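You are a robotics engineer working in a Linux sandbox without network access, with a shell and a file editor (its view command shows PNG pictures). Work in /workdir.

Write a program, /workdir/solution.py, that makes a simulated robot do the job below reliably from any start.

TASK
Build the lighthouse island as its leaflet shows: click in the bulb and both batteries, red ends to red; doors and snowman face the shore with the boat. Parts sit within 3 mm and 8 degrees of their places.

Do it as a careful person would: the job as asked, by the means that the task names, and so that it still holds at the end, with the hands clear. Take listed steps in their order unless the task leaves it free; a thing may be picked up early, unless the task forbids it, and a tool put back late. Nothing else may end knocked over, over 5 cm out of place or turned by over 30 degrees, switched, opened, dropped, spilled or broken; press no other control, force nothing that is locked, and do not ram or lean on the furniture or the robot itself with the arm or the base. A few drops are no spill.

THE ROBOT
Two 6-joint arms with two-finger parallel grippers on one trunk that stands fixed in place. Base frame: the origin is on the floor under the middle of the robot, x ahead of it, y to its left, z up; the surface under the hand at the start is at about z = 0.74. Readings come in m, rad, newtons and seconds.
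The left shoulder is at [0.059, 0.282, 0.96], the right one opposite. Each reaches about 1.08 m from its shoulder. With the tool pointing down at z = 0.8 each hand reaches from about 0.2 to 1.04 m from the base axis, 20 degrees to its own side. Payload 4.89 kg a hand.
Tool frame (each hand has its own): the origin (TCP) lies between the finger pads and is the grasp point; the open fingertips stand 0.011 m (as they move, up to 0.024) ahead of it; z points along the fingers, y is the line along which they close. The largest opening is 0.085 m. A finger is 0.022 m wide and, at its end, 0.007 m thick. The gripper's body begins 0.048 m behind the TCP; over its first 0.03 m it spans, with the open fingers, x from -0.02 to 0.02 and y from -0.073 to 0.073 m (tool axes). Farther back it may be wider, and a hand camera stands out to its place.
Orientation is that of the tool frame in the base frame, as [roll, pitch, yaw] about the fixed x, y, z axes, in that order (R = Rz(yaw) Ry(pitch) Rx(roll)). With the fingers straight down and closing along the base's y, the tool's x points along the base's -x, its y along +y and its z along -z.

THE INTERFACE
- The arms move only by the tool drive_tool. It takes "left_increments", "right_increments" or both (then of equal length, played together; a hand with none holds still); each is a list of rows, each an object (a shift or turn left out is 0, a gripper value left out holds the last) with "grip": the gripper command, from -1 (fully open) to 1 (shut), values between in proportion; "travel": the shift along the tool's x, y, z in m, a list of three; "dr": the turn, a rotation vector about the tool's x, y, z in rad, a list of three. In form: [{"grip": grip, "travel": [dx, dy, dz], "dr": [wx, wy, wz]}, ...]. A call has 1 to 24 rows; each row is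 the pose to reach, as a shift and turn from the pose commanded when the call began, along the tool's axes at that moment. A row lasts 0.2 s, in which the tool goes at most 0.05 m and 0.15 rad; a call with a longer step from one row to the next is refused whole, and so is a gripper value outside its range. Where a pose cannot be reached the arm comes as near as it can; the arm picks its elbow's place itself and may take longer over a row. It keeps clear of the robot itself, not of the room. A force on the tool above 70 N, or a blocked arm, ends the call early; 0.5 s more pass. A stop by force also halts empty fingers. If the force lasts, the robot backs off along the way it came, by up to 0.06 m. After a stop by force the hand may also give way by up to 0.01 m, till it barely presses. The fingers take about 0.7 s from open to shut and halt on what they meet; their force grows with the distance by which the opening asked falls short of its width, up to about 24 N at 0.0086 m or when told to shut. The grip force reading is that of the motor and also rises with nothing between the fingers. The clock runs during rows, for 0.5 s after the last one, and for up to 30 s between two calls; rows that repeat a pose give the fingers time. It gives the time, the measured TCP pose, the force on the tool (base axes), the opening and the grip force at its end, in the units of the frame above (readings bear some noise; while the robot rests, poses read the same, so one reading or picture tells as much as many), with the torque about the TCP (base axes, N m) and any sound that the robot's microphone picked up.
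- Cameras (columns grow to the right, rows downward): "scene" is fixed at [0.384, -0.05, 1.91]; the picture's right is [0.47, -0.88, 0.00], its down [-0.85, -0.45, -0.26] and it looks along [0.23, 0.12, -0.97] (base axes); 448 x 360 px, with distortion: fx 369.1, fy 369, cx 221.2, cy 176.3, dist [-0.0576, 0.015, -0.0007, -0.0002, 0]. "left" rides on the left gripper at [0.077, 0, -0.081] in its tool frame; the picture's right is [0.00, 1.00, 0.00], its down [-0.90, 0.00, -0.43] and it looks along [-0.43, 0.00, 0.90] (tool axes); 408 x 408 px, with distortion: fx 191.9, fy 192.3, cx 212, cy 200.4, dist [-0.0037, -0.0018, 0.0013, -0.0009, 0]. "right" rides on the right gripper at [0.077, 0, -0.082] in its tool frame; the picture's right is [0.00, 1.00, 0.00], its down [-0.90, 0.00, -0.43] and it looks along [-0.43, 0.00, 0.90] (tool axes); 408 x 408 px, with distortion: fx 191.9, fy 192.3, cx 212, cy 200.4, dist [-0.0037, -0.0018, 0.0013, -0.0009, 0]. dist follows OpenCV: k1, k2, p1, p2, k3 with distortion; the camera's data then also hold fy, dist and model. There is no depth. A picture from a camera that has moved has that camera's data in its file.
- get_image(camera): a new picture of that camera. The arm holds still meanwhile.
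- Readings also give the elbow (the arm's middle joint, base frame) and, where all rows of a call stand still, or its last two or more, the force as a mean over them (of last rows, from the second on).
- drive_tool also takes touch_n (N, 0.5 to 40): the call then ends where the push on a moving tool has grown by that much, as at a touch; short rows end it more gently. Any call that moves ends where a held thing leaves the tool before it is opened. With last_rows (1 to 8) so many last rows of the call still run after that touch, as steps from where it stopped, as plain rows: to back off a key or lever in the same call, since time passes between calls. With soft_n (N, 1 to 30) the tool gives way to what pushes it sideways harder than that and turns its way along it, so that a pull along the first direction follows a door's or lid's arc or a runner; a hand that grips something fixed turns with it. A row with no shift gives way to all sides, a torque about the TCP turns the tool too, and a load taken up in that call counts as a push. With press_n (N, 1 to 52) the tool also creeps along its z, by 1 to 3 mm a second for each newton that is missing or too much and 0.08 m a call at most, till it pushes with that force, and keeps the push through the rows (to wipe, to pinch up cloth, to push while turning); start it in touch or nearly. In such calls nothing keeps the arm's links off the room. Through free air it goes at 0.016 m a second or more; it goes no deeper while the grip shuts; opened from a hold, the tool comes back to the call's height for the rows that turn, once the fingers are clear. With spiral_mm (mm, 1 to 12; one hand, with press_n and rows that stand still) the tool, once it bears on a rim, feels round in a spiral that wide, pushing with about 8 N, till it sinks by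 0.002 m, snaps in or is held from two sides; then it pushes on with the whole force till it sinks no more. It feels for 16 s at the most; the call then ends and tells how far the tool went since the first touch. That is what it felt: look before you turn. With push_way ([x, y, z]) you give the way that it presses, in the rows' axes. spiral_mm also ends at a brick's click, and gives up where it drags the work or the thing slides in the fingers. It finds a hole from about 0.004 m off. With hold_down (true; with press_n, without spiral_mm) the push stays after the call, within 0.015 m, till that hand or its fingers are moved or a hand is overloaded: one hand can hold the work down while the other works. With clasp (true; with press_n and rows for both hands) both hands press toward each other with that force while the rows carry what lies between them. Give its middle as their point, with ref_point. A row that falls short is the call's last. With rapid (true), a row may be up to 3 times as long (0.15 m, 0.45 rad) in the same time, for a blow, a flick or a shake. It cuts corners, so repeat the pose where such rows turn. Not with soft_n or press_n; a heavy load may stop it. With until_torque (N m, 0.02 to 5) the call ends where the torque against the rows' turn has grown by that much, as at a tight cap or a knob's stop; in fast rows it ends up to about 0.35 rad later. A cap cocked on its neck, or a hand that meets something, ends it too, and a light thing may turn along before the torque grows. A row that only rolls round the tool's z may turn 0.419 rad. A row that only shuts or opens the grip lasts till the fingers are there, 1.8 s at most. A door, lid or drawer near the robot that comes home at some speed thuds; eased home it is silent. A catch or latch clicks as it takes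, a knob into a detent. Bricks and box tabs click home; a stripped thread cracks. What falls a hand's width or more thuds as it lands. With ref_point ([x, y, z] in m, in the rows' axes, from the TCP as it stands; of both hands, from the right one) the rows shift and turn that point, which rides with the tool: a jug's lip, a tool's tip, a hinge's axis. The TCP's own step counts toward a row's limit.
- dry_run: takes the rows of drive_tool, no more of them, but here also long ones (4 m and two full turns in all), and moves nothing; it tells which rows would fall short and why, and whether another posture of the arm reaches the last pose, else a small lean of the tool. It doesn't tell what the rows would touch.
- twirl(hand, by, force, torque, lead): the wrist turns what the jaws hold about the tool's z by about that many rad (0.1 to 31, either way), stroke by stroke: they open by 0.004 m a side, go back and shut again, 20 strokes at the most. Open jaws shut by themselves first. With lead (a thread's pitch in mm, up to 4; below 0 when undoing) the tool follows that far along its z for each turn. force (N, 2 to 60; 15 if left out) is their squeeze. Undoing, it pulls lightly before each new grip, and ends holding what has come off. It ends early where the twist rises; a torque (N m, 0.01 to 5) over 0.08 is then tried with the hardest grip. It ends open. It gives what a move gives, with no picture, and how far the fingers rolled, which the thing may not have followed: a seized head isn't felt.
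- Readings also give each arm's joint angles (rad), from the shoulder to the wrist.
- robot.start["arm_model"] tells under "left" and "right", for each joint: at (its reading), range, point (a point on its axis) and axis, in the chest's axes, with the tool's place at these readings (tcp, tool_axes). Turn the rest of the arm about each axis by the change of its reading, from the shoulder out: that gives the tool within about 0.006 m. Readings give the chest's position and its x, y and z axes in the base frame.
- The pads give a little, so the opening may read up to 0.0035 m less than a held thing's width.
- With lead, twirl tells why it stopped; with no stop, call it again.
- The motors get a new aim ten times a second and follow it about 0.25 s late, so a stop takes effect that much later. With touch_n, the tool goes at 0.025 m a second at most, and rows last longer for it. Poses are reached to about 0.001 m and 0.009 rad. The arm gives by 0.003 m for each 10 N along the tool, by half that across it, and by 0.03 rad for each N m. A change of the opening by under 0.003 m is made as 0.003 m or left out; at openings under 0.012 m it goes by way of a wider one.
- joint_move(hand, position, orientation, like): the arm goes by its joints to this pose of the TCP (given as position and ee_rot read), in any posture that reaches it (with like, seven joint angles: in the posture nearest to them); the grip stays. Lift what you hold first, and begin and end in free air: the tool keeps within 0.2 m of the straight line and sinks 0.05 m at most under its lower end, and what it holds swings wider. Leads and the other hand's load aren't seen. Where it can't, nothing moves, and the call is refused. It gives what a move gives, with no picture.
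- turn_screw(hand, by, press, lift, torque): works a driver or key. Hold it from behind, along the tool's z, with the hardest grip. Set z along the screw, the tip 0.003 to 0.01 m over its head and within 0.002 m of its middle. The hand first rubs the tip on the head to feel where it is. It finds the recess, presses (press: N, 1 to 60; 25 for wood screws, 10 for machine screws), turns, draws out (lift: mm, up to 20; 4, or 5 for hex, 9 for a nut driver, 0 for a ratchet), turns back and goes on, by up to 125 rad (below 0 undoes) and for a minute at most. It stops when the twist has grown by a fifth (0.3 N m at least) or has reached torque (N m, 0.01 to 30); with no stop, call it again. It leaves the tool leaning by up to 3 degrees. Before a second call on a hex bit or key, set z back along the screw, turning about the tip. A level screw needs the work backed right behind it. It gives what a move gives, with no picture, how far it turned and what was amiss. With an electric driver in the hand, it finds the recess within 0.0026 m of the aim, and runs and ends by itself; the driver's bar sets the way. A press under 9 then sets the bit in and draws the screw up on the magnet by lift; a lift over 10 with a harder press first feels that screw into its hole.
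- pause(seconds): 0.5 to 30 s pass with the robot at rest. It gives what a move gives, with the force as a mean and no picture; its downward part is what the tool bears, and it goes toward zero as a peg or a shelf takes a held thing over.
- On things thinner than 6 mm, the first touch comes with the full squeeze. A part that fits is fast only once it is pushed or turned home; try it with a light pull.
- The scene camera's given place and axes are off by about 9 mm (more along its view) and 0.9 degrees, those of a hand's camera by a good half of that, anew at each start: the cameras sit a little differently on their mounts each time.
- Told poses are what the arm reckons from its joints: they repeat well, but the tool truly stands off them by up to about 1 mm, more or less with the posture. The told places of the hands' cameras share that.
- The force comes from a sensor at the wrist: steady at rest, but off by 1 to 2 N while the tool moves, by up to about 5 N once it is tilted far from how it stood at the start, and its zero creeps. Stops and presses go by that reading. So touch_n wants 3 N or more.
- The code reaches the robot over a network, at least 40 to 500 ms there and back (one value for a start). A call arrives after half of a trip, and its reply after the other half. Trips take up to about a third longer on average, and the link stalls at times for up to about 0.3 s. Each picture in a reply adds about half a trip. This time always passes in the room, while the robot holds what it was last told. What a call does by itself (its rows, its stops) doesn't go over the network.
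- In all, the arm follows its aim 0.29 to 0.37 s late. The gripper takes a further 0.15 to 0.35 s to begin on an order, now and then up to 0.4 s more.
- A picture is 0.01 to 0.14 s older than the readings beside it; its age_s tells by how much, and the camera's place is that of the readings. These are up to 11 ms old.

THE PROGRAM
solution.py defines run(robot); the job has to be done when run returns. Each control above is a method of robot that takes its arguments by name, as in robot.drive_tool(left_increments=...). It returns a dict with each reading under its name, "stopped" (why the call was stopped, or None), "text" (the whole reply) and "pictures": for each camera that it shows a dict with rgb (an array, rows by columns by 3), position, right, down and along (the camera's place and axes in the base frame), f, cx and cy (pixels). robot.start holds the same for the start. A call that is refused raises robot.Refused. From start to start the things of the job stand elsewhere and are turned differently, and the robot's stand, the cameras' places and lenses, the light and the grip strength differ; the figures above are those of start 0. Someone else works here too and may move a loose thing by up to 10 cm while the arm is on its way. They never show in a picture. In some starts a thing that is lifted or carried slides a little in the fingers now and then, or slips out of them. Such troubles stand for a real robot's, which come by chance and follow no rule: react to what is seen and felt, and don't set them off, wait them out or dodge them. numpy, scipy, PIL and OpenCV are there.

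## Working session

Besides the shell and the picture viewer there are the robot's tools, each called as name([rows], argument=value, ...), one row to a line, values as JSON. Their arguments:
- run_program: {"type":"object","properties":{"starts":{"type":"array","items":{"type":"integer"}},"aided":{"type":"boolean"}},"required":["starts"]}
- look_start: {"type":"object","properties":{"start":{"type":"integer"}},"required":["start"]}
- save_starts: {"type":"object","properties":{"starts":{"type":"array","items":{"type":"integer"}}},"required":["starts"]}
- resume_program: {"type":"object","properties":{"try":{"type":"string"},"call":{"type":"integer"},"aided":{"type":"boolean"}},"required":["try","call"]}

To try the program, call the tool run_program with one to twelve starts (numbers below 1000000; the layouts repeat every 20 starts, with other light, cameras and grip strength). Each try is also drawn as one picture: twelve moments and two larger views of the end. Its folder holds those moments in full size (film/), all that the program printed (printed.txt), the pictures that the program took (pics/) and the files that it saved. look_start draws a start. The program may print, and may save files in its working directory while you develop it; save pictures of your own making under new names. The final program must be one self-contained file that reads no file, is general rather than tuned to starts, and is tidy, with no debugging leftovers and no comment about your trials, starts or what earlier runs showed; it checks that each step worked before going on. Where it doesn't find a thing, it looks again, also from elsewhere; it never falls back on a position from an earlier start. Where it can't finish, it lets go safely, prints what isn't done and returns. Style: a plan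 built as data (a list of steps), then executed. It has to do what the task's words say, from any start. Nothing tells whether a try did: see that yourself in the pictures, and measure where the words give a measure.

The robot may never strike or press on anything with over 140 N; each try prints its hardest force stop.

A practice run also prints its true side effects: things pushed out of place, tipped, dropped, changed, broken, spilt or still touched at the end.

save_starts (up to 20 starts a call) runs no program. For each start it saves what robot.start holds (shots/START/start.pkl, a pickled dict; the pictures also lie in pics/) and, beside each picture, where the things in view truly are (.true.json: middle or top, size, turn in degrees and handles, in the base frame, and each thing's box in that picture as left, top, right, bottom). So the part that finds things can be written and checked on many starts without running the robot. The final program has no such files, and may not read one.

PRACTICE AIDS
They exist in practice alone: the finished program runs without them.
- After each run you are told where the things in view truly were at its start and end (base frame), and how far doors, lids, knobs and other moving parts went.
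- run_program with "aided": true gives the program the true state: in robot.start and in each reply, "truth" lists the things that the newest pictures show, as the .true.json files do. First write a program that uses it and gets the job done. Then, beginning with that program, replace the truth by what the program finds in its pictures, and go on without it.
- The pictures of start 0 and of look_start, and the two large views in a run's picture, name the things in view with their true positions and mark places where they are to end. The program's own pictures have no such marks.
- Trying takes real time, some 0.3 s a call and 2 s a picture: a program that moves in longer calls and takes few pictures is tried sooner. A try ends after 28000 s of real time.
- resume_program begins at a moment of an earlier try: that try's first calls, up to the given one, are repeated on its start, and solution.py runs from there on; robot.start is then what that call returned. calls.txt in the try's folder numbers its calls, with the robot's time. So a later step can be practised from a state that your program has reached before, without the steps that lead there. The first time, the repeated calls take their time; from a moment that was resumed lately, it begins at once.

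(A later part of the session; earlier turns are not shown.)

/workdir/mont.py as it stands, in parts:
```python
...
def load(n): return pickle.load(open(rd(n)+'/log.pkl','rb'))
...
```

```bash
cd /workdir && cat src/e_arm.py
```

```text
# ---------------------------------------------------------------- room to move

SHOULDER, OTHER_ARM = np.array([0.06, 0.42, 0.96]), np.array([0.06, -0.35, 0.98])
UPPER_ARM, FOREARM, SIDESTEP, WRIST, HAND = 0.425, 0.392, 0.134, 0.1, 0.242


def tool_pose(place, yaw, lean=0.0):
    """The tool with its closing line level. At yaw 0 its camera is behind it and it leans ahead."""
    c, s = np.cos(lean), np.sin(lean)
    return frame(place, yaw=yaw) @ frame(axes=[[-c, 0, s], [0, 1, 0], [-s, 0, -c]])


def lean_of(tool):
    return np.arctan2(-tool[..., 2, 0], -tool[..., 2, 2])


def levelled(tool):
    """The tool turned about its pads till its closing line is level."""
    pads = frame((0, 0, 0.018))
    return tool_pose((tool @ pads)[:3, 3], yaw_of(tool), lean_of(tool)) @ inverse(pads)


def is_level(tool):
    """Whether the fingers point sideways."""
    return abs(lean_of(tool)) > 70 * DEG


def postures(side, tools):
    """For each tool pose: the arm's strain (infinite out of reach), its last joint, and points in its links."""
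    mirror = np.array([1, side, 1])
    x, z, place = (tools[:, :3, k] * mirror for k in (0, 2, 3))
    wrist = place - HAND * z - SHOULDER
    flat = np.maximum(np.hypot(wrist[:, 0], wrist[:, 1]), SIDESTEP)
    heading = np.arctan2(wrist[:, 1], wrist[:, 0]) + np.arcsin(SIDESTEP / flat)
    out = np.c_[np.cos(heading), np.sin(heading), 0 * heading]
    across = np.cross(UP, out)
    link = unit(np.cross(z, across))
    knuckle = wrist - WRIST * link
    r, h = (knuckle * out).sum(1), knuckle[:, 2]
    elbow = np.arccos(np.clip((r * r + h * h - UPPER_ARM ** 2 - FOREARM ** 2) / (2 * UPPER_ARM * FOREARM), -1, 1))
    slope = np.arctan2(r, h) - np.arctan2(FOREARM * np.sin(elbow), UPPER_ARM + FOREARM * np.cos(elbow)) + elbow
    bend = slope + np.arctan2(link[:, 2], (link * out).sum(1))
    roll = np.arctan2((np.cross(link, x) * z).sum(1), -(link * x).sum(1))
    forearm = knuckle + SIDESTEP * across
    back = -np.sin(slope)[:, None] * out - np.cos(slope)[:, None] * UP
    links = SHOULDER + np.stack([wrist + 0.04 * z, wrist, wrist - 0.02 * z, knuckle, (knuckle + forearm) / 2, forearm,
                                 forearm + 0.07 * back, forearm + 0.14 * back], 1)
    slack = np.array([elbow - 0.22, 2.76 - elbow, 2.97 - abs(roll), bend + 1, 4.6 - bend, 10 * (r - 0.12),
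                      0.9 - abs((z * across).sum(1)), 4 * (np.linalg.norm(links - OTHER_ARM, axis=2).min(1) - 0.27)])
    return np.where(slack.min(0) > 0, (np.maximum(1 - slack / 0.35, 0) ** 2).sum(0), np.inf), roll, links * mirror


class Relief:
    """The heights of what stands on the table, as maps grown sideways by several margins.

    It is `complete` if it has all the parts, and `inner` gives the corners of an area well off the table's edges.
    Other people's things may stand beside the work area, so a bank is taken to rise there."""
    CELL, CORNER, SHAPE = 2 * MM, np.array([0.1, -0.9]), np.array([700, 900])
    MARGINS = (0, 4, 8, 14)
    LINK = 56

    def __init__(self, bodies, complete, inner):
        self.complete, self.inner = complete, inner
        outside = abs(self.CORNER[1] + self.CELL * np.arange(self.SHAPE[1])) - WORK_HALF_WIDTH
        heights = np.tile(np.where(outside > 0, TABLE + outside, 0).astype(np.float32), (self.SHAPE[0], 1))
        for mesh, pose in bodies:
            points = apply(pose, mesh.coat)
            np.maximum.at(heights, self.cells(points), points[:, 2].astype(np.float32))
        self.maps = {m: cv2.dilate(heights, cv2.getStructuringElement(cv2.MORPH_ELLIPSE, (m + 1, m + 1)))
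                     for m in (*self.MARGINS, self.LINK)}

    def cells(self, points):
        return tuple(np.clip(np.round((points[..., k] - self.CORNER[k]) / self.CELL).astype(int), 0, self.SHAPE[k] - 1)
                     for k in (0, 1))

    def depths(self, points, margins):
        """For each margin, how far the points lie under the grown things."""
        cells = self.cells(points)
        return [self.maps[m][cells] - points[..., 2] for m in margins]

    def crowding(self, clouds):
        """For each cloud of points: a cost for coming near things, infinite if it meets them, and its depth in them."""
        depths = self.depths(clouds, self.MARGINS)
        near = np.array([(depth > -margin * MM / 2).sum(1) for margin, depth in zip(self.MARGINS, depths)])
        meets = (near[0] > 0) | (clouds[:, :, 2].min(1) < TABLE)
        return np.c_[np.where(meets, np.inf, np.log1p(near[1:]).T @ (0.8, 0.4, 0.2)), depths[1].max(1)]

    def room(self, places):
        """How far each place is from the nearest thing."""
        bare = (self.maps[0] == 0).astype(np.uint8)
        return cv2.distanceTransform(bare, cv2.DIST_L2, 5)[self.cells(places)] * self.CELL

    def outside(self, places):
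        """How far each place is out of the inner area."""
        return np.linalg.norm(places[:, :2] - np.clip(places[:, :2], *self.inner), axis=1)

    def blocks(self, eye, target):
        line = np.linspace(eye, target + 0.03 * unit(eye - target), 80)
        return (self.depths(line, [4])[0] > 0).any()


def spread_out(tools, cloud):
    return cloud @ tools[:, :3, :3].transpose(0, 2, 1) + tools[:, None, :3, 3]


# ---------------------------------------------------------------- a hand

class Trouble(Exception):
    """A step did not go as it should; the job looks again and tries anew. `place` is where things may have changed."""

    def __init__(self, what, place=None):
        super().__init__(what)
        self.place = place


class NoWay(Trouble):
    """No path leads the hand to a pose."""


class Missing(Trouble):
    """Something is not to be found, though it has been looked for everywhere."""


@dataclass
class Load:
    """A thing in the fingers: how it lay, the opening on it, its pose in the tool frame and its edges in the camera."""
    thing: Thing
    width: float
    pose: np.ndarray
    outline: Outline


class Hand:
    """An arm. `tool` is its measured pose, in the frame of its pictures, and `aim` the pose last commanded."""
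    ROW, LOADED_ROW, TURN = 0.046, 0.03, 0.14
    CRUISE, LOW = TABLE + 0.088, TABLE + 0.03

    def __init__(self, robot, name):
        self.robot, self.name, self.side = robot, name, 1 if name == "left" else -1
        self.read_offset, self.mount, self.load, self.clicked = np.zeros(3), np.eye(4), None, False
        self.tried = []
        self.read(robot.start)
        self.aim = self.tool
        self.tint = View(robot.start["pictures"][name], self.mount, self.opening).tint

    def read(self, reply):
        axes = Rotation.from_euler("xyz", reply[self.name + "_ee_rot"]).as_matrix()
        self.tool = frame(reply[self.name + "_position"] + self.read_offset, axes)
        self.opening = reply[self.name + "_width"]
        self.force = np.array(reply[self.name + "_ft_force"])  # dev
        self.stopped = reply["stopped"]
        self.clicked |= "snap" in reply["text"]

    def look(self):
        picture = self.robot.get_image(camera=self.name)["pictures"][self.name]
        view = View(picture, self.mount, self.opening, self.tint)
        change = 0.3 * (view.tool - self.tool)[:3, 3]
        self.read_offset = self.read_offset + change
        self.tool, self.aim = shifted(self.tool, change), shifted(self.aim, change)
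        return view

    def cloud(self, opening=None):
        """Points all over the hand and what it holds."""
        points = hand_cloud(round((self.opening if opening is None else opening) / MM))
        return np.r_[points, apply(self.load.pose, self.load.thing.kind.mesh.cloud)] if self.load else points

    def costs(self, tools, relief, cloud, lift=0.0):
        """How awkward each pose is; infinite where something is in the way, or it or the way up is out of reach."""
        _, first, same = np.unique(np.round(tools, 4).reshape(-1, 16) + 0.0, axis=0,
                                   return_index=True, return_inverse=True)
        strain, _, links = postures(self.side, tools[first])
        strain[(relief.depths(links, [relief.LINK])[0] > -relief.LINK * MM).any(1)] = np.inf
        strain[links[:, :, 2].min(1) < TABLE + 0.07] = np.inf
        able = np.flatnonzero(np.isfinite(strain))
        raised = tools[first[able]]
        crowding, depth = in_batches(lambda some: relief.crowding(spread_out(some, cloud)), raised, 16).T
        raised[:, 2, 3] += np.maximum(depth + 0.012, lift)
        strain[able] += crowding + postures(self.side, raised)[0]
        return strain[same.ravel()]

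    def path(self, start, goal, relief, cloud):
        """Legs up, over everything and down to the goal, or None.

        Where all things are known, a load is led round them and kept low, so that it cannot fall far."""
        turn, share = wrap(yaw_of(goal) - yaw_of(start)), np.linspace(0, 1, 41)
        way, ends = (goal - start)[:3, 3], np.zeros(len(share))
        far, low = np.linalg.norm(way[:2]), bool(self.load) and relief.complete
        places, leans = start[:3, 3] + np.outer(share, way), np.linspace(lean_of(start), lean_of(goal), len(share))
        if low:
            floor, slope = self.LOW, max(1.1 * far, 0.1)
            ends[[0, -1]] = places[[0, -1], 2] - places[:, 2].min()
            places[:, 2] = places[:, 2].min()
        else:
            floor = np.minimum(self.CRUISE, TABLE + 0.025 + far * np.minimum(share, 1 - share))
            slope = max(1.5 * far, 0.15)
        unstrained = 1 if np.isfinite(postures(self.side, start[None])[0][0]) else len(share) // 3
        for margin, turn in product((14, 4), (turn, turn - np.copysign(2 * np.pi, turn))):
            found = []
            for bow in (0, 0.12, -0.12, 0.25, -0.25):
                bowed = places + np.outer(bow * np.sin(np.pi * share), np.cross(UP, way))
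                tools = np.array(list(map(tool_pose, bowed, yaw_of(start) + share * turn, leans)))
                points, links = spread_out(tools, cloud), postures(self.side, tools)[2]
                need = np.max([ends, floor - points[:, :, 2].min(1), relief.depths(points, [margin])[0].max(1) + 0.012,
                               relief.depths(links, [relief.LINK])[0].max(1) + 0.065], axis=0)
                lift = (need - slope * abs(share[:, None] - share)).max(1)
                tools[:, 2, 3] += lift
                strain, roll, _ = postures(self.side, tools)
                if np.isfinite(strain[unstrained:]).all() and abs(np.diff(roll)).max() < 1:
                    found.append((low * np.mean(lift + 2 * relief.outside(bowed)) + 0.03 * abs(bow), tools))
            if found:
                tools = min(found, key=lambda f: f[0])[1]
                return [[start, tools[0]], list(tools), [tools[-1], goal]]
        return None

    def rows(self, poses):
        """Poses a row apart along a leg, with a soft start and end."""
        steps = [untwist(inverse(a) @ b) for a, b in zip(poses, poses[1:])]
        stride = self.LOADED_ROW if self.load else self.ROW
        times = np.cumsum([0] + [max(np.linalg.norm(s[:3]) / stride, np.linalg.norm(s[3:]) / self.TURN, 1e-6)
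                                 for s in steps])
        count = int(np.ceil(times[-1]))
        rows = []
        for t in (np.arange(count) + 0.5) / count * times[-1] if times[-1] > 0.3 else ():
            k = np.searchsorted(times, t) - 1
            rows.append(poses[k] @ twist(steps[k] * (t - times[k]) / (times[k + 1] - times[k])))
        return rows + [poses[-1]] * int(times[-1] > 0.005)

    def drive(self, rows, opening=None, since=0, **options):
        """Plays the rows, with the opening from row `since` on; tells whether they ran to their end."""
        grip = {} if opening is None else {"grip": float(np.clip(1 - 2 * opening / 0.0856, -1, 1))}
        for first in range(0, len(rows), 24):
            steps = [untwist(inverse(self.aim) @ pose) for pose in rows[first:first + 24]]
            increments = [dict(travel=s[:3].tolist(), dr=s[3:].tolist(), **(grip if k >= since else {}))
                          for k, s in enumerate(steps, first)]
            try:
                self.read(self.robot.drive_tool(**{self.name + "_increments": increments}, **options))
            except self.robot.Refused as refusal:
                raise Trouble(f"the {self.name} arm refused a move: {refusal}") from None
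            self.aim = self.tool if self.stopped else rows[first + len(steps) - 1]
            if self.load and self.opening < self.load.width - min(4 * MM, self.load.width / 2):
                name, self.load = self.load.thing.kind.name, None
                self.withdraw()
                raise Trouble(f"the {name} slipped out of the fingers", self.tool[:3, 3])
            if self.stopped:
                return False
        return True

    def arrive(self, rows, opening=None, since=0, **options):
        """Plays the rows in free air. An arm that lags gets time, and what it is then still off is made up."""
        goal = rows[-1]
        for attempt in range(3):
            if not self.drive(rows, opening, since, **options):
                raise Trouble(f"the {self.name} hand was stopped on its way: {self.stopped}", self.tool[:3, 3])
            miss = untwist(inverse(goal) @ self.tool)
            if abs(miss[:3]).max() < 1.6 * MM and abs(miss[3:]).max() < DEG:
                self.aim = goal @ twist(0.2 * miss)
                return
            trace("lag", attempt, miss[:3] / MM, miss[3:] / DEG)  # dev
            self.aim = self.tool if attempt else goal
            rows = self.rows([self.aim, goal]) + [goal]
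        if gap(self.tool, goal) > 0.01:
            raise Trouble(f"the {self.name} hand does not get where it should")

    def line(self, *goals):
        """Rows straight from pose to pose."""
        return [row for leg in zip((self.aim, *goals), goals) for row in self.rows(leg)] or [goals[-1]]

    def lower(self, goal, gently):
        """Slowly straight down till it touches or is at the goal."""
        force, stride = (4, 1.1 * MM) if gently else (6, 2 * MM)
        drop = (self.aim - goal)[2, 3]
        heights = np.linspace(drop, 0, 2 + int(abs(drop) / stride))[1:]
        self.drive([shifted(goal, height * UP) for height in heights], touch_n=force)
        on_line = shifted(goal, (self.tool - goal)[2, 3] * UP)
        if self.stopped and gap(self.tool, on_line) < 1.5 * MM:
            self.aim = on_line

    def withdraw(self):
        """Straight up, clear of what has left the fingers."""
        self.drive(self.line(shifted(self.aim, 0.055 * UP)))

    def set_opening(self, opening):
        self.drive([self.aim], opening)

    def let_go(self, wider):
        self.load = None
        self.set_opening(min(self.opening + wider, OPEN))

    def travel(self, goal, relief, opening=None, **options):
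        """To the goal over everything, by way of an easy posture if need be; it ends at rest."""
        before, after = self.cloud(), self.cloud(opening)
        legs = self.path(self.aim, goal, relief, np.r_[before, after])
        if legs is None:
            easy = tool_pose((0.5, 0.2 * self.side, TABLE + 0.3), 0)
            first, second = self.path(self.aim, easy, relief, before), self.path(easy, goal, relief, after)
            if first is None or second is None:
                raise NoWay(f"the {self.name} hand has no way there")
            legs = first + second
        rows = [self.rows(leg) for leg in legs]
        self.arrive(sum(rows, []) + [goal], opening, sum(map(len, rows[:-2])), **options)

    def approach(self, goal, relief):
        """To a goal nearby, slowly and stopping at a touch: level and then down, if that way is clear."""
        level = max(goal[2, 3], self.aim[2, 3])
        start, end = (shifted(pose, (level - pose[2, 3]) * UP) for pose in (self.aim, goal))
        between = np.array([start @ twist(share * untwist(inverse(start) @ end)) for share in np.linspace(0, 1, 20)])
        if (relief.depths(spread_out(between, self.cloud()), [4])[0] > -7 * MM).any():
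            self.travel(goal, relief, touch_n=7)
        else:
            self.arrive(self.line(start, end, goal) + [goal], touch_n=7)

    def turning(self, tools):
        """How far the wrist has to turn to each pose."""
        return abs(postures(self.side, tools)[1] - postures(self.side, self.tool[None])[1])

    def staleness(self, tools):
        """A cost for grasps like those tried before; after several tries it is infinite."""
        like = sum(np.exp(-(((tools - tried) * (2, 2, 2, 40)) ** 2).sum((1, 2))) for tried in self.tried)
        return np.where(like > 2.5, np.inf, 3 * like)

    def vantage(self, target, distance, relief, yaws=None, leans=(0, 12, -12, 24, 36)):
        """The handiest pose from which the camera has the target in its clear field, or None."""
        yaws = np.arange(-165, 180, 15) * DEG if yaws is None else yaws
        aim = LENS[:3, 3] + distance * unit((-0.25, 0, 1))
        tools = np.array([tool_pose((0, 0, 0), yaw, lean * DEG) for yaw in yaws for lean in leans])
        tools[:, :3, 3] = target - tools[:, :3, :3] @ aim
        costs = self.costs(tools, relief, self.cloud(OPEN)) + 2 * abs(lean_of(tools) - leans[0] * DEG)
        costs += 0.4 * self.turning(tools)
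        for k in np.argsort(costs)[:np.isfinite(costs).sum()]:
            if not relief.blocks(apply(tools[k], LENS[:3, 3]), target + 0.03 * UP):
                return tools[k]
        return None
```

```bash
cd /workdir && cat src/f_bench.py
```

```text
# ---------------------------------------------------------------- what is where

def half_table(side):
    """Places from which pictures cover the left (1) or right (-1) half of the table."""
    return [(x, y * side) for y, xs in ((0.13, (0.46, 0.7, 0.95)), (0.39, (0.95, 0.7, 0.46))) for x in xs]


NEAR_RIM = [(0.3, 0.2), (0.3, -0.2)]


def upright_at(kind, pose, score=0):
    return Thing(kind, kind.upright, pose @ inverse(kind.upright.pose), score)


def distinct(things):
    """Of sightings at one place, the clearest stays."""
    kept = []
    for thing in sorted(things, key=lambda t: -t.score - 0.2 * t.trusted):
        if not any(map(thing.overlaps, kept)):
            kept.append(thing)
    return kept


class Bench:
    """What is known of the table: island, leaflet, loose parts, the parts built in, and which to press or check."""
    FAINT, LIKELY, SURE, PLAIN = 0.16, 0.33, 0.5, 0.7

    def __init__(self):
        self.island = self.leaflet = None
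        self.inner = np.array([(0.43, -0.2), (0.75, 0.2)])
        self.loose = []
        self.hints = []
        self.mistaken = []
        self.shunned = []
        self.built = {}
        self.doubted = set()
        self.unclicked = None

    def undone(self):
        return [step for step in PLAN if step not in self.built or step in self.doubted]

    def doubt(self):
        """Asks for a check of each built part that has no other over it."""
        built = [step for step in PLAN if step in self.built]
        self.doubted |= {step for k, step in enumerate(built)
                         if all(np.linalg.norm((step.seat - later.seat)[:2, 3]) > 0.02 for later in built[k + 1:])}

    def seat(self, step):
        """Where the step's part rests when it is let go."""
        return shifted(self.island @ step.seat, step.proud * UP)

    def buildings(self, without=None):
        return [(step.kind.mesh, self.island @ pose) for step, pose in self.built.items() if step is not without]

    def fixtures(self):
        bodies = [] if self.leaflet is None else [(LEAFLET, self.leaflet)]
        if self.island is not None:
            bodies += [(SEA, self.island), (ISLAND.mesh, self.island), *self.buildings()]
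        return bodies

    def bodies(self, without=None):
        return self.fixtures() + [thing.body for thing in self.loose if not (without and thing.overlaps(without))]

    def relief(self, without=None):
        return Relief(self.bodies(without), sum(self.lacking(0).values()) <= 1, self.inner)

    def widen(self):
        """Takes the table to reach as far to the sides as parts lie on it."""
        sides = [thing.spot[1, 3] for thing in self.loose if thing.score > self.SURE]
        self.inner[:, 1] = max(min(sides + [-0.25]) + 0.05, -0.42), max(sides + [0.25]) - 0.05

    def lacking(self, score):
        """How many parts of each kind are neither built in nor seen so clearly."""
        needed = Counter(step.kind for step in PLAN if step not in self.built)
        return needed - Counter(thing.kind for thing in self.loose if thing.score > score)

    def forget(self, thing):
        self.loose = [other for other in self.loose if not other.overlaps(thing)]

    def loosen(self, step, pose):
        """A built part that has to be set in anew."""
        del self.built[step]
        self.add([upright_at(step.kind, pose, self.SURE)])

    def refuted(self, thing):
        """Whether such a sighting has come to nothing twice."""
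        return sum(other.kind is thing.kind and other.overlaps(thing) for other in self.mistaken) > 1

    def add(self, things):
        self.loose = distinct([thing for thing in self.loose + things
                               if thing.trusted or thing.score > (self.PLAIN if self.refuted(thing) else self.LIKELY)])

    def notice(self, view, fallen=False, stray=None):
        """Drops what the picture shows to be gone, and adds the parts still needed, and the stray kind, that it shows.

        If parts may have fallen, the lacking ones are looked for in every way that they can lie, also on the island."""
        covers, found = self.fixtures(), []
        for thing in self.loose:
            points = apply(thing.pose, thing.kind.mesh.cloud[::5])
            if gap(thing.spot, view.pose) < 0.4 and view.sees(points).all() and view.sees(
                    points + MM * UP, self.bodies(thing)).mean() > 0.9:
                again = sharpen([view], thing, covers)
                if again.score < 0.2:
                    self.forget(thing)
                else:
                    found.append(again)
        self.add(found)

        def wanted(places):
            free = (np.linalg.norm(places - view.eye, axis=1) < 0.5) & (abs(places[:, 1]) < WORK_HALF_WIDTH + 0.01)
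            on_island = (abs(apply(inverse(self.island), places)[:, :2]) < (0.13, 0.07)).all(1)
            free &= on_island == (places[:, 2] > SAND - MM)
            for thing in self.loose:
                free &= ~thing.spans(places) | (thing.score < self.SURE)
            free[free] = view.sees(places[free] + 8 * MM * UP, covers)
            return free

        kinds = dict.fromkeys(step.kind for step in PLAN if step not in self.built or step.kind is stray)
        lost = [*self.lacking(self.SURE), stray] if fallen else []
        found = [sharpen([view], thing, covers) for kind in kinds
                 for rest, level in (product(kind.rests, (TABLE, SAND)) if kind in lost else [(kind.rests[0], TABLE)])
                 for thing in guesses(view, kind, rest, level, wanted)]
        self.add(found)
        for kind in set(lost):
            self.hints += distinct([thing for thing in found if thing.kind is kind and thing.score > self.FAINT])

    def nearest(self, kind):
        """The loose part of the kind that lies nearest to the island, or None."""
        return min((t for t in self.loose if t.kind is kind), key=lambda t: gap(t.spot, self.island), default=None)

    def hint(self, kind, least):
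        """The place where faint sightings of the kind that nothing accounts for add up most, if to the least."""
        def weight(hint):
            return hint.score + sum(other.score for other in hints if other.overlaps(hint))

        hints = [hint for hint in self.hints
                 if hint.kind is kind and not self.refuted(hint) and not any(map(hint.overlaps, self.loose))]
        return max((hint for hint in hints if weight(hint) > hint.score + least), key=weight, default=None)

    def free_spots(self, near):
        """Free places on the table within easy reach, well apart, the roomiest and nearest first."""
        (x0, y0), (x1, y1) = self.inner
        places = np.mgrid[x0:x1:0.02, y0:y1:0.02, 0:1].reshape(3, -1).T + TABLE * UP
        room = self.relief().room(places)
        merit = np.minimum(room, 0.12) - 0.15 * np.linalg.norm(places - near, axis=1) - 0.2 * abs(places[:, 0] - 0.52)
        spots = []
        for place in places[room > 0.06][np.argsort(-merit[room > 0.06])]:
            if all(gap(frame(place), spot) > 0.07 for spot in spots + self.shunned[-3:]):
                spots.append(frame(place))
        return spots


# ---------------------------------------------------------------- ways to take and set down

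Route = namedtuple("Route", "cost hand thing grip grasp goal slack")
FINGER_HALF, SLACK, RELEASE = 11, 14 * MM, 7 * MM


@lru_cache(maxsize=None)
def grasps(grip):
    """The tool poses of a grip, in the frame of the part's spot. Tips that a lean lifts far reach farther ahead."""
    tools = []
    for yaw, lean in product(grip.yaws, np.array(grip.leans) * DEG):
        x, y, z = grip.tips
        z -= grip.past * np.cos(lean)
        rise = max(0, grip.floor + FINGER_HALF * abs(np.sin(lean)) - z)
        if rise < 3.5 or not grip.final:
            ahead = grip.past * np.sin(lean) + (0 if rise < 3.5 else rise / np.tan(lean))
            place = apply(frame((x, y, z), yaw=yaw * DEG), (ahead, 0, rise))
            tips = tool_pose(place * MM, yaw * DEG, lean)
            tools.append(tips @ frame((0, 0, -tip_length(grip.width * MM))))
    return np.array(tools)


def jaw_cloud(grip, wider):
    return np.r_[hand_cloud(round(grip.width)), hand_cloud(round(min(grip.width * MM + wider, OPEN) / MM))]


def routes(hands, thing, grips, goals, relief):
    """The best way for each hand and grip to bring the thing into one of the goal poses."""
    for hand, grip in product(hands if len(goals) else (), grips):
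        taking = thing.spot @ grasps(grip)
        roll, taking = abs(taking[:, 2, 1]), np.array(list(map(levelled, taking)))
        wide, narrow = (hand.costs(taking, relief, jaw_cloud(grip, slack), 0.05) for slack in (SLACK, RELEASE))
        first = np.minimum(wide, narrow + 3) + 3 * abs(lean_of(taking)) + hand.staleness(taking)
        first += 0.2 * hand.turning(taking) + np.where(roll < 0.45, 15 * roll, np.inf)
        setting = np.array(goals)[:, None] @ inverse(thing.rest.pose) @ grasps(grip)
        goal, grasp = np.nonzero(np.isfinite(first) & (abs(setting[..., 2, 1]) < 0.02))
        if not len(goal):
            continue
        setting = setting[goal, grasp]
        costs = first[grasp] + hand.costs(setting, relief, jaw_cloud(grip, RELEASE), 0.04)
        costs += 0.3 * abs(postures(hand.side, setting)[1] - postures(hand.side, taking)[1][grasp])
        costs += 2 * max(0, -hand.side * thing.spot[1, 3]) + (0 if grip.final else 2 + 2 * lean_of(setting) ** 2)
        costs += np.linalg.norm((setting - thing.spot)[:, :2, 3], axis=1)
        best, k = costs.argmin(), grasp[costs.argmin()]
        if np.isfinite(costs[best]):
            slack = SLACK if wide[k] < narrow[k] + 3 else RELEASE
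            yield Route(costs[best], hand, thing, grip, grasps(grip)[k], goals[goal[best]], slack)


def rightings(hands, thing, spots, relief):
    """The ways to put a fallen thing down on one of the spots, as upright as can be."""
    spots = [spot @ frame(yaw=yaw) for spot in spots for yaw in circle(12)]
    turned = [replace(thing, spot=thing.spot @ frame(yaw=yaw)) for yaw in circle(thing.rest.turns or 8)]
    for pose in thing.rest.onward:
        found = [route for each in turned for route in routes(hands, each, each.rest.grips, spots @ pose, relief)]
        if found:
            return found
    return []
```

```bash
cd /workdir && python - <<'E'
from dev import *
import pickle
D=pickle.load(open('runs/036_start249/log.pkl','rb'))
L=D['log']
for i in range(468,476):
    n,k,r=L[i]
    T=r.get('truth'); 
    T=T['things'] if isinstance(T,dict) else T
    s=[(t['name'][:12],np.round(t['centre'],3).tolist(),t['tilt']) for t in (T or []) if t['name'] in('lantern pane','lighthouse gallery')]
    print(i,n,np.round(r.get('left_position',[0,0,0]),3),np.round(r.get('left_ee_rot',[0,0,0]),2),r.get('stopped'),round(r.get('left_width',0),3),s)
    if n=='drive_tool' and i in(470,472):
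        for row in k['left_increments']: print('     ',np.round(row['travel'],3),np.round(row['dr'],2))
E
cat src/b_parts.py
```

```text
468 drive_tool [0.71  0.128 0.93 ] [-3.14  0.    2.88] None 0.085 [('lighthouse g', [0.748, 0.106, 0.904], 0), ('lantern pane', [0.747, 0.105, 0.927], 11)]
469 get_image [0 0 0] [0 0 0] None 0 [('lighthouse g', [0.748, 0.106, 0.904], 0), ('lantern pane', [0.747, 0.105, 0.927], 11)]
470 drive_tool [0.703 0.021 0.928] [-3.14  0.21  3.14] None 0.085 [('lighthouse g', [0.748, 0.106, 0.904], 0), ('lantern pane', [0.747, 0.105, 0.927], 11)]
      [-0.004 -0.018 -0.   ] [-0.   -0.04 -0.05]
      [-0.011 -0.052 -0.008] [-0.01 -0.1  -0.13]
      [-0.018 -0.09  -0.007] [-0.02 -0.18 -0.22]
      [-0.021 -0.104  0.002] [-0.03 -0.21 -0.26]
      [-0.021 -0.104  0.002] [-0.03 -0.21 -0.26]
471 get_image [0 0 0] [0 0 0] None 0 [('lighthouse g', [0.748, 0.106, 0.904], 0), ('lantern pane', [0.747, 0.105, 0.927], 11)]
472 drive_tool [0.921 0.122 0.928] [ 3.14  0.21 -2.88] None 0.085 [('lighthouse g', [0.882, 0.25, 0.767], 80), ('lantern pane', [0.926, 0.242, 0.756], 90)]
      [0. 0. 0.] [-0.  0.  0.]
      [-0.018  0.007 -0.007] [-0.   -0.   -0.02]
      [-0.056  0.024 -0.017] [-0.01 -0.   -0.06]
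      [-0.086  0.039  0.003] [-0.02 -0.   -0.1 ]
      [-0.116  0.055  0.025] [-0.03 -0.   -0.14]
      [-0.155  0.073  0.033] [-0.04 -0.   -0.19]
      [-0.194  0.092  0.041] [-0.05 -0.   -0.23]
      [-0.213  0.101  0.045] [-0.06 -0.   -0.26]
      [-0.213  0.101  0.045] [-0.06 -0.   -0.26]
473 get_image [0 0 0] [0 0 0] None 0 [('lighthouse g', [0.882, 0.25, 0.767], 80), ('lantern pane', [0.926, 0.242, 0.756], 90)]
474 drive_tool [0.921 0.259 0.847] [-3.14  0.26  1.31] None 0.085 [('lighthouse g', [0.882, 0.25, 0.767], 80), ('lantern pane', [0.926, 0.242, 0.756], 90)]
475 get_image [0 0 0] [0 0 0] None 0 [('lighthouse g', [0.882, 0.25, 0.767], 80), ('lantern pane', [0.926, 0.242, 0.756], 90)]
# ---------------------------------------------------------------- the kit

def octagon(x, y, cut):
    half = np.array([(x - cut, -y), (x, cut - y), (x, y - cut), (x - cut, y)])
    return np.r_[half, -half]


def slab(rim, z0, z1, r, colour):
    """A slab whose top edge is rounded."""
    normals = unit(np.roll(rim, -1, 0) - rim)[:, ::-1] * (-1, 1)
    inward = normals + np.roll(normals, 1, 0)
    inward /= (inward * normals).sum(1, keepdims=True)
    bends = [(rim + inward * (r - r * np.cos(a)), z1 - r + r * np.sin(a)) for a in np.arange(4) * 30 * DEG]
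    return loft([(rim, z0), *bends, (0 * rim, z1)], colour)


def island_mesh():
    shore = np.array([(99.5, -69), (107.9, -66), (130, -43.9), (133, -35.5),
                      (133, 40.6), (129.8, 48.7), (112.7, 65.8), (104.6, 69)])
    pieces = [slab(np.r_[shore, -shore], 13.3, 23.9, 5.6, "sand"),
              disc(23.35, 24, 29.3, "white", (-85, 18), 32), box(-13.3, 57.3, 1.75, 54.25, 24, 29.9, "dark")]
    for y in (13.5, 42.5):
        pieces += [box(48.2, 51.1, y - 4.7, y + 4.7, 30, 40.9, "red"),
                   box(-7, -4.2, y - 4.7, y + 4.7, 30, 40.9, "white")]
        pieces += [box(13.2, 30.8, y + s * 7.5, y + s * 10.4, 30, 37.1, "dark") for s in (1, -1)]
    pieces += [disc(3.95, 24, 31.4, "sand", at) for at in ((106, 36), (100, -38), (-80, -46))]
    pieces += [box(x - 3.75, x + 3.75, -46 + s * 10.65, -46 + s * 14.35, 24, 29.2, "brown")
               for x in (4, -16) for s in (1, -1)]
    return Mesh(pieces + [box(-32.9, -29.1, -50.75, -41.25, 24, 29.2, "brown")])


def ring_mesh(r, colour):
    return Mesh([lathe([(0, 7.5), (r - 5, 7.5), (r - 5, 0), (r, 0), (r - 2.3, 26), (r - 7.7, 26), (r - 7.7, 31.8),
                        (r - 8.9, 33), (0, 33)], colour)])


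def battery_mesh():
    body = lathe([(0, -24.7), (6.8, -24.7), (6.8, 10.9), (6.8, 24.5), (0, 24.5)], ["blue", "blue", "red", "red"], 20)
    return Mesh([moved(body, Z_TO_X)])


def cottage_mesh():
    outer, inner = rectangle(-39, 39, -30, 30), rectangle(-36, 36, -27, 27)
    return Mesh([loft([(inner, 0), (outer, 0), (outer, 37.6), (inner, 37.6), (inner, 0)], "mint")])


def roof_mesh():
    return Mesh([box(-35.3, 35.3, -26.4, 26.4, 0, 7.5, "white"),
                 moved(prism([(-34.2, 7.5), (34.2, 7.5), (0, 26.5)], -43, 43, "red"), Z_TO_X),
                 box(-7.9, 7.9, -7.9, 7.9, 22, 43.3, "white")])


def gallery_mesh():
    return Mesh([lathe([(0, 7.5), (13, 7.5), (13, 0), (18, 0), (26.9, 8), (26.9, 12), (20.6, 12), (20.6, 16.6),
                        (17.4, 16.6), (17.4, 12), (0, 12)], "dark"),
                 lathe([(0, 12), (3.4, 12), (3.4, 18.8), (2.4, 19.8), (0, 19.8)], "yellow", 12),
                 lathe([(25.1, 19.7), (26.5, 19.7), (26.5, 21.1), (25.1, 21.1), (25.1, 19.7)], "glass")])


def bulb_mesh():
    return Mesh([lathe([(0, 0), (6.4, 0), (6.4, 11.2), (5.7, 11.21), (7.2, 15.2), (6.1, 21.1), (2, 25.2), (0, 25.2)],
                       ["green"] * 3 + ["yellow"] * 4, 20)])


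def pane_mesh():
    return Mesh([lathe([(14.3, 0), (17, 0), (17, 36), (14.3, 36), (14.3, 0)], "glass")],
                [(16.1, 0.4, 1), (16, 7, -1), (16, 27.2, -1), (15.6, 36.1, 1)])


def dome_mesh():
    return Mesh([lathe([(0, 0), (13.3, 0), (13.3, 6.7), (19.9, 6.7), (19.9, 9.7), (14.2, 16), (5.9, 20.5),
                        (5.9, 29.2), (3, 34), (0, 34)], "red")])


def trunk_mesh():
    return Mesh([lathe([(0, 0), (12, 0), (6.7, 14), (6.1, 63.8), (4, 63.8), (4, 71.6), (3, 72.6), (0, 72.6)],
                       "brown", 20)])


def crown_mesh():
    stations = ((7.5, 2.6, 12.2), (11.9, 5.1, 14.9), (21.2, 5.4, 11.3), (28.7, 0.5, 1.3))
    leaf = skin([np.array([(r, -w, z - 0.6), (r, w, z - 0.6), (r, w, z), (r, -w, z)]) for r, w, z in stations],
                "green")
    stem = lathe([(0, 0), (8.1, 0), (8.1, 10.6), (6.7, 11.6), (6.6, 25.6), (2.8, 28.8), (0, 28.8)], "green", 16)
    return Mesh([moved(leaf, frame(yaw=yaw)) for yaw in circle(7)] + [stem])


def snowman_mesh():
    return Mesh([lathe([(0, 0), (12, 0), (14, 6.7), (12.1, 14.8), (6.9, 18.9), (9.7, 23.3), (9.5, 27.1), (8.6, 30.4),
                        (5.7, 34.1), (6.8, 36.7), (6.8, 41.1), (6.9, 43.7), (5.9, 43.7), (1.2, 51.5), (1.8, 53),
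                        (0, 54.6)], ["sand"] * 10 + ["white", "white", "red", "white", "white"], 20)])


def boat_mesh():
    def deck(k):
        return np.array([(k - 30, k - 11.9), (9.1 - 0.3 * k, k - 13.9), (31.3 - 2 * k, 0),
                         (9.1 - 0.3 * k, 13.9 - k), (k - 30, 11.9 - k)])
    keel = np.array([(-26.3, -8.7), (8.3, -8.7), (20.5, 0), (8.3, 8.7), (-26.3, 8.7)])
    hull = loft([(0 * keel, 0), (keel, 0), (deck(0.5), 13.9), (deck(0), 15.4), (deck(1.4), 15.4), (0 * keel, 15.4)],
                ["navy", "navy", "white", "white", "navy"])
    return Mesh([hull, box(-3.8, 7.9, -4.9, 4.9, 15.4, 21.5, "green"), box(-21, -7.1, -6.6, 6.6, 15.4, 25.3, "red")])


@dataclass(frozen=True)
class Grip:
    """Fingers across `width` with their ends at `tips` or `past` beyond, no corner of them under `floor`.

    They may close by `give` further. Only a final grip serves to set the part in; the others to put it down better."""
    width: float
    tips: tuple
    floor: float
    yaws: tuple = tuple(range(0, 360, 15))
    leans: tuple = (0, 10, -10, 20, -20, 30, -30)
    final: bool = True
    past: float = 0
    give: float = 4


@dataclass(frozen=True, eq=False)
class Rest:
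    """A way to lie on the table: the grips there, the part's pose over its spot, and its symmetry seen from above.

    A part that has fallen over is let go in one of the `onward` poses, which are more upright, the best first.
    Sightings are weighed by `credit`: less for an unusual rest, more for one that shows faintly."""
    grips: tuple
    pose: np.ndarray
    turns: int
    onward: tuple = ()
    credit: float = 1

    @property
    def finals(self):
        return [grip for grip in self.grips if grip.final]


@dataclass(frozen=True)
class Front:
    """Marks on a part's -y side (radius, height, bearing, angle to the plain wall beside) and their contrast.

    They count as found when they show with the share `sure` of that contrast."""
    marks: tuple
    tone: int
    contrast: float
    sure: float


@dataclass(frozen=True, eq=False)
class Kind:
    """A sort of part, its usual rest first. Its shape is the same after 1 / `symmetry` of a turn, or any turn for 0."""
    name: str
    mesh: Mesh
    colour: str
    symmetry: int
    rests: tuple
    front: Front = None

    @property
    def upright(self):
        return next(rest for rest in self.rests if rest.pose[2, 2] > 0.99)

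    def colour_at(self, height):
        """The colour that tells it when it lies so high. Up on the sand, a thing of sand is told by its red."""
        return "red" if self.colour == "sand" and height > RAISED else self.colour

    @property
    def alike(self):
        """After which whole degrees of turn its shape is the same."""
        return np.arange(360) % (360 // (self.symmetry or 360)) == 0


def tilted(mesh, tilt, spin):
    """The pose over its spot of a part that is turned by `spin` and has its top tilted toward +x."""
    pose = twist((0, 0, 0, 0, tilt * DEG, 0)) @ frame(yaw=spin * DEG)
    x, _, z = apply(pose, mesh.points).T
    return shifted(pose, (-(x.min() + x.max()) / 2, 0, -z.min()))


def by_the_ends(length, give=4):
    """Grips on the ends of a lying part, off its middle so that it may lie against something."""
    return [Grip(length, (0, y, 2), 1.5, CROSSWISE, final=False, give=give) for y in (6, -6)]


def fallen_rest(mesh, tilt, onward, width, height, spin=0, credit=0.8, give=4):
    """A fallen part is taken across `width`, at `height` from its foot, and turned about the closing line.

    Where that cannot be done, it is first moved by its other sides."""
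    pose = tilted(mesh, tilt, spin)
    grips = (Grip(width, tuple(apply(pose, height * MM * UP) / MM), 1.2, ENDWISE,
                  (0, 15, -15, 30, -30, 40, -42, -52, -60), False, 6, give),
             *by_the_ends(np.ptp(apply(pose, mesh.points)[:, 0]) / MM, give=8))
    onward = tuple(shifted(tilted(mesh, lesser, spin), 4 * MM * UP) for lesser in onward)
    return Rest(grips, pose, int(tilt < 180), onward, credit)


def with_far(*grips):
    """The grips, and each once more with the leans that fetch a part from the end of the arm's reach."""
    return *grips, *(replace(grip, leans=(30, -30, 42, -42), final=False) for grip in grips)


def standing(name, mesh, colour, symmetry, *grips, front=None, falls=()):
    rests = Rest(with_far(*grips), np.eye(4), symmetry), *(fallen_rest(mesh, *fall) for fall in falls)
    return Kind(name, mesh, colour, symmetry, rests, front)


def ring(name, r, colour, front=None):
    tilts = [(95, (0, 15, 30)), (180, (95, 85))] + [(132, (30, 95))] * (r < 21)
    return standing(name, ring_mesh(r, colour), colour, 0, Grip(2 * r - 1.8, (0, 0, 8), 3), front=front,
                    falls=[(*tilt, 2 * r - 1.8, 14) for tilt in tilts])


ENDWISE, CROSSWISE = (0, 180), (90, 270)
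PAPER = loft([(rectangle(x, x + 3, -214, 214), 5 + 1.555 * x) for x in (0, 172)], "white")
LEAFLET = Mesh([PAPER, box(-7, 3, -214, 214, 0, 9, "white")])
SEA = Mesh([slab(octagon(139.4, 74.3, 26), 0.3, 12.5, 9, "water")])
ISLAND = standing("island", island_mesh(), "sand", 1)
BATTERY = Kind("battery", battery_mesh(), "red", 1, (
    Rest(with_far(Grip(13.7, (0, 0, 3.5), 1.5, ENDWISE), *by_the_ends(49.2)), frame((0, 0, 6.85 * MM)), 1),))
COTTAGE = standing("cottage", cottage_mesh(), "mint", 2, Grip(60, (0, 0, 20), 10, ENDWISE),
                   Grip(78, (0, 0, 20), 10, CROSSWISE, final=False),
                   front=Front(((30.3, 8, 0, 24), (30.3, 14, 0, 24), (30.3, 25, 0, 24)), 1, 0.7, 0.5))
ROOF = standing("roof", roof_mesh(), "red", 2, Grip(15.8, (0, 0, 26), 23.5, ENDWISE),
                Grip(15.8, (0, 0, 28.5), 24, CROSSWISE))
WIDEST = ring("widest ring", 29, "red",
              Front(tuple((29.3, z, bearing, 22) for z in (8, 14) for bearing in (-6, 0, 6)), 1, -0.6, 0.55))
WIDE = ring("wide ring", 26.8, "white")
MEDIUM = ring("medium ring", 24.6, "red")
NARROW = ring("narrow ring", 22.4, "white")
NARROWEST = ring("narrowest ring", 20.2, "red")
GALLERY = standing("gallery", gallery_mesh(), "dark", 0, Grip(53.6, (0, 0, 4), 2), falls=[(180, (55, 70), 53.6, 10)])
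BULB = Kind("bulb", bulb_mesh(), "yellow", 0, (
    Rest((Grip(14, (7.6, 0, 1.1), 1.1, (180,), (0, 5)), Grip(14, (5, 0, 3.3), 1, (180,), (12,)),
          *with_far(Grip(14, (2.6, 0, 1.5), 1.2, ENDWISE, (0, 10, -10), False), *by_the_ends(25.2))),
         frame((-12.6 * MM, 0, 7 * MM)) @ Z_TO_X, 1),
    Rest((Grip(14, (0, 0, 10), 9.5, leans=(0,)),), np.eye(4), 0, credit=0.8)))
PANE = standing("pane", pane_mesh(), "glass", 0, Grip(33, (0, 0, 15), 12), falls=[(90, (0, 12), 33, 22)])
DOME = standing("dome", dome_mesh(), "red", 0, Grip(11.5, (0, 0, 21.5), 18.5), falls=[(124, (15, 30), 39.5, 9)])
TRUNK = standing("palm trunk", trunk_mesh(), "brown", 0, Grip(13, (0, 0, 42), 30), falls=[(95, (0, 8), 13, 42)])
CROWN = standing("palm crown", crown_mesh(), "green", 7, Grip(14, (0, 0, 17), 16),
                 falls=[(136, (25, 40), 55, 4, 180 / 7, 0.8, 14)])
SNOWMAN = standing("snowman", snowman_mesh(), "sand", 0, Grip(18.4, (0, 0, 21), 17.5),
                   falls=[(100, (0, 10), 18.4, 29)],
                   front=Front(((13.2, 11.5, 0, 15), (9.9, 25.3, 0, 20), (6.9, 38.3, 22, 26), (6.9, 38.3, -22, 26)),
                               0, -0.3, 0.75))
BOAT = standing("boat", boat_mesh(), "red", 1, Grip(25.2, (-9, 0, 6.5), 6, ENDWISE),
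                Grip(59, (0, 0, 8), 3, CROSSWISE, final=False),
                falls=[(*tilt, 60, 12, spin, 1.1) for tilt in ((72, (0, 15)), (120, (15, 72))) for spin in (90, -90)]
                + [(166, (60, 75), 26, 14, 0, 1.1)])


# ---------------------------------------------------------------- the hand

LENS = twist([0.077, 0, -0.0812, 0, -0.4446, 0]) @ frame(yaw=90 * DEG)
OPEN = 0.0853


def tip_length(opening):
    """How far the fingertips stand ahead of the TCP; they swing on links."""
    return np.sqrt(0.0575 ** 2 - (opening / 2 - 0.0057) ** 2) - 0.033


@lru_cache(maxsize=None)
def gripper_mesh(opening_mm):
    """The gripper as it hides things from its camera, with a small margin."""
    h, t = opening_mm / 2, tip_length(opening_mm * MM) / MM
    links = ((11.5, [(h - 0.6, t + 0.5), (h - 0.6, t - 38), (h + 8.5, t - 38), (h + 8.5, t + 0.5)]),
             (8, [(h + 7, t - 2), (h + 7, t - 38), (h + 16, t - 38), (h + 14.5, t - 12)]),
             (14, [(h + 1, t - 37), (h + 1, t - 50), (h + 26, t - 58), (h + 32, t - 47), (h + 15, t - 35)]),
             (19.5, [(h + 1, t - 43), (5, -75), (21, -84), (h + 15, t - 46)]),
             (12, [(h + 17, t - 52), (53, -82), (70, -78), (h + 33, t - 49)]))
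    fingers = [moved(prism(np.array(outline) * (s, 1), -half, half, "dark"), Z_TO_X)
               for half, outline in links for s in (1, -1)]
    return Mesh(fingers + [box(-16, 16, -22, 22, -75, -48, "dark"), box(-30, 30, -45, 45, -75, -62, "dark")])


@lru_cache(maxsize=None)
def hand_cloud(opening_mm):
    """Points all over the gripper, its camera and its stem, in the tool frame."""
    rest = Mesh([disc(39, -200, -66, "dark", n=10), disc(56, -110, -82, "dark", n=12),
                 box(60, 102, -16, 16, -116, -72, "dark"), box(35, 85, -10, 10, -135, -95, "dark")])
    return np.r_[gripper_mesh(opening_mm).cloud, rest.cloud]
```

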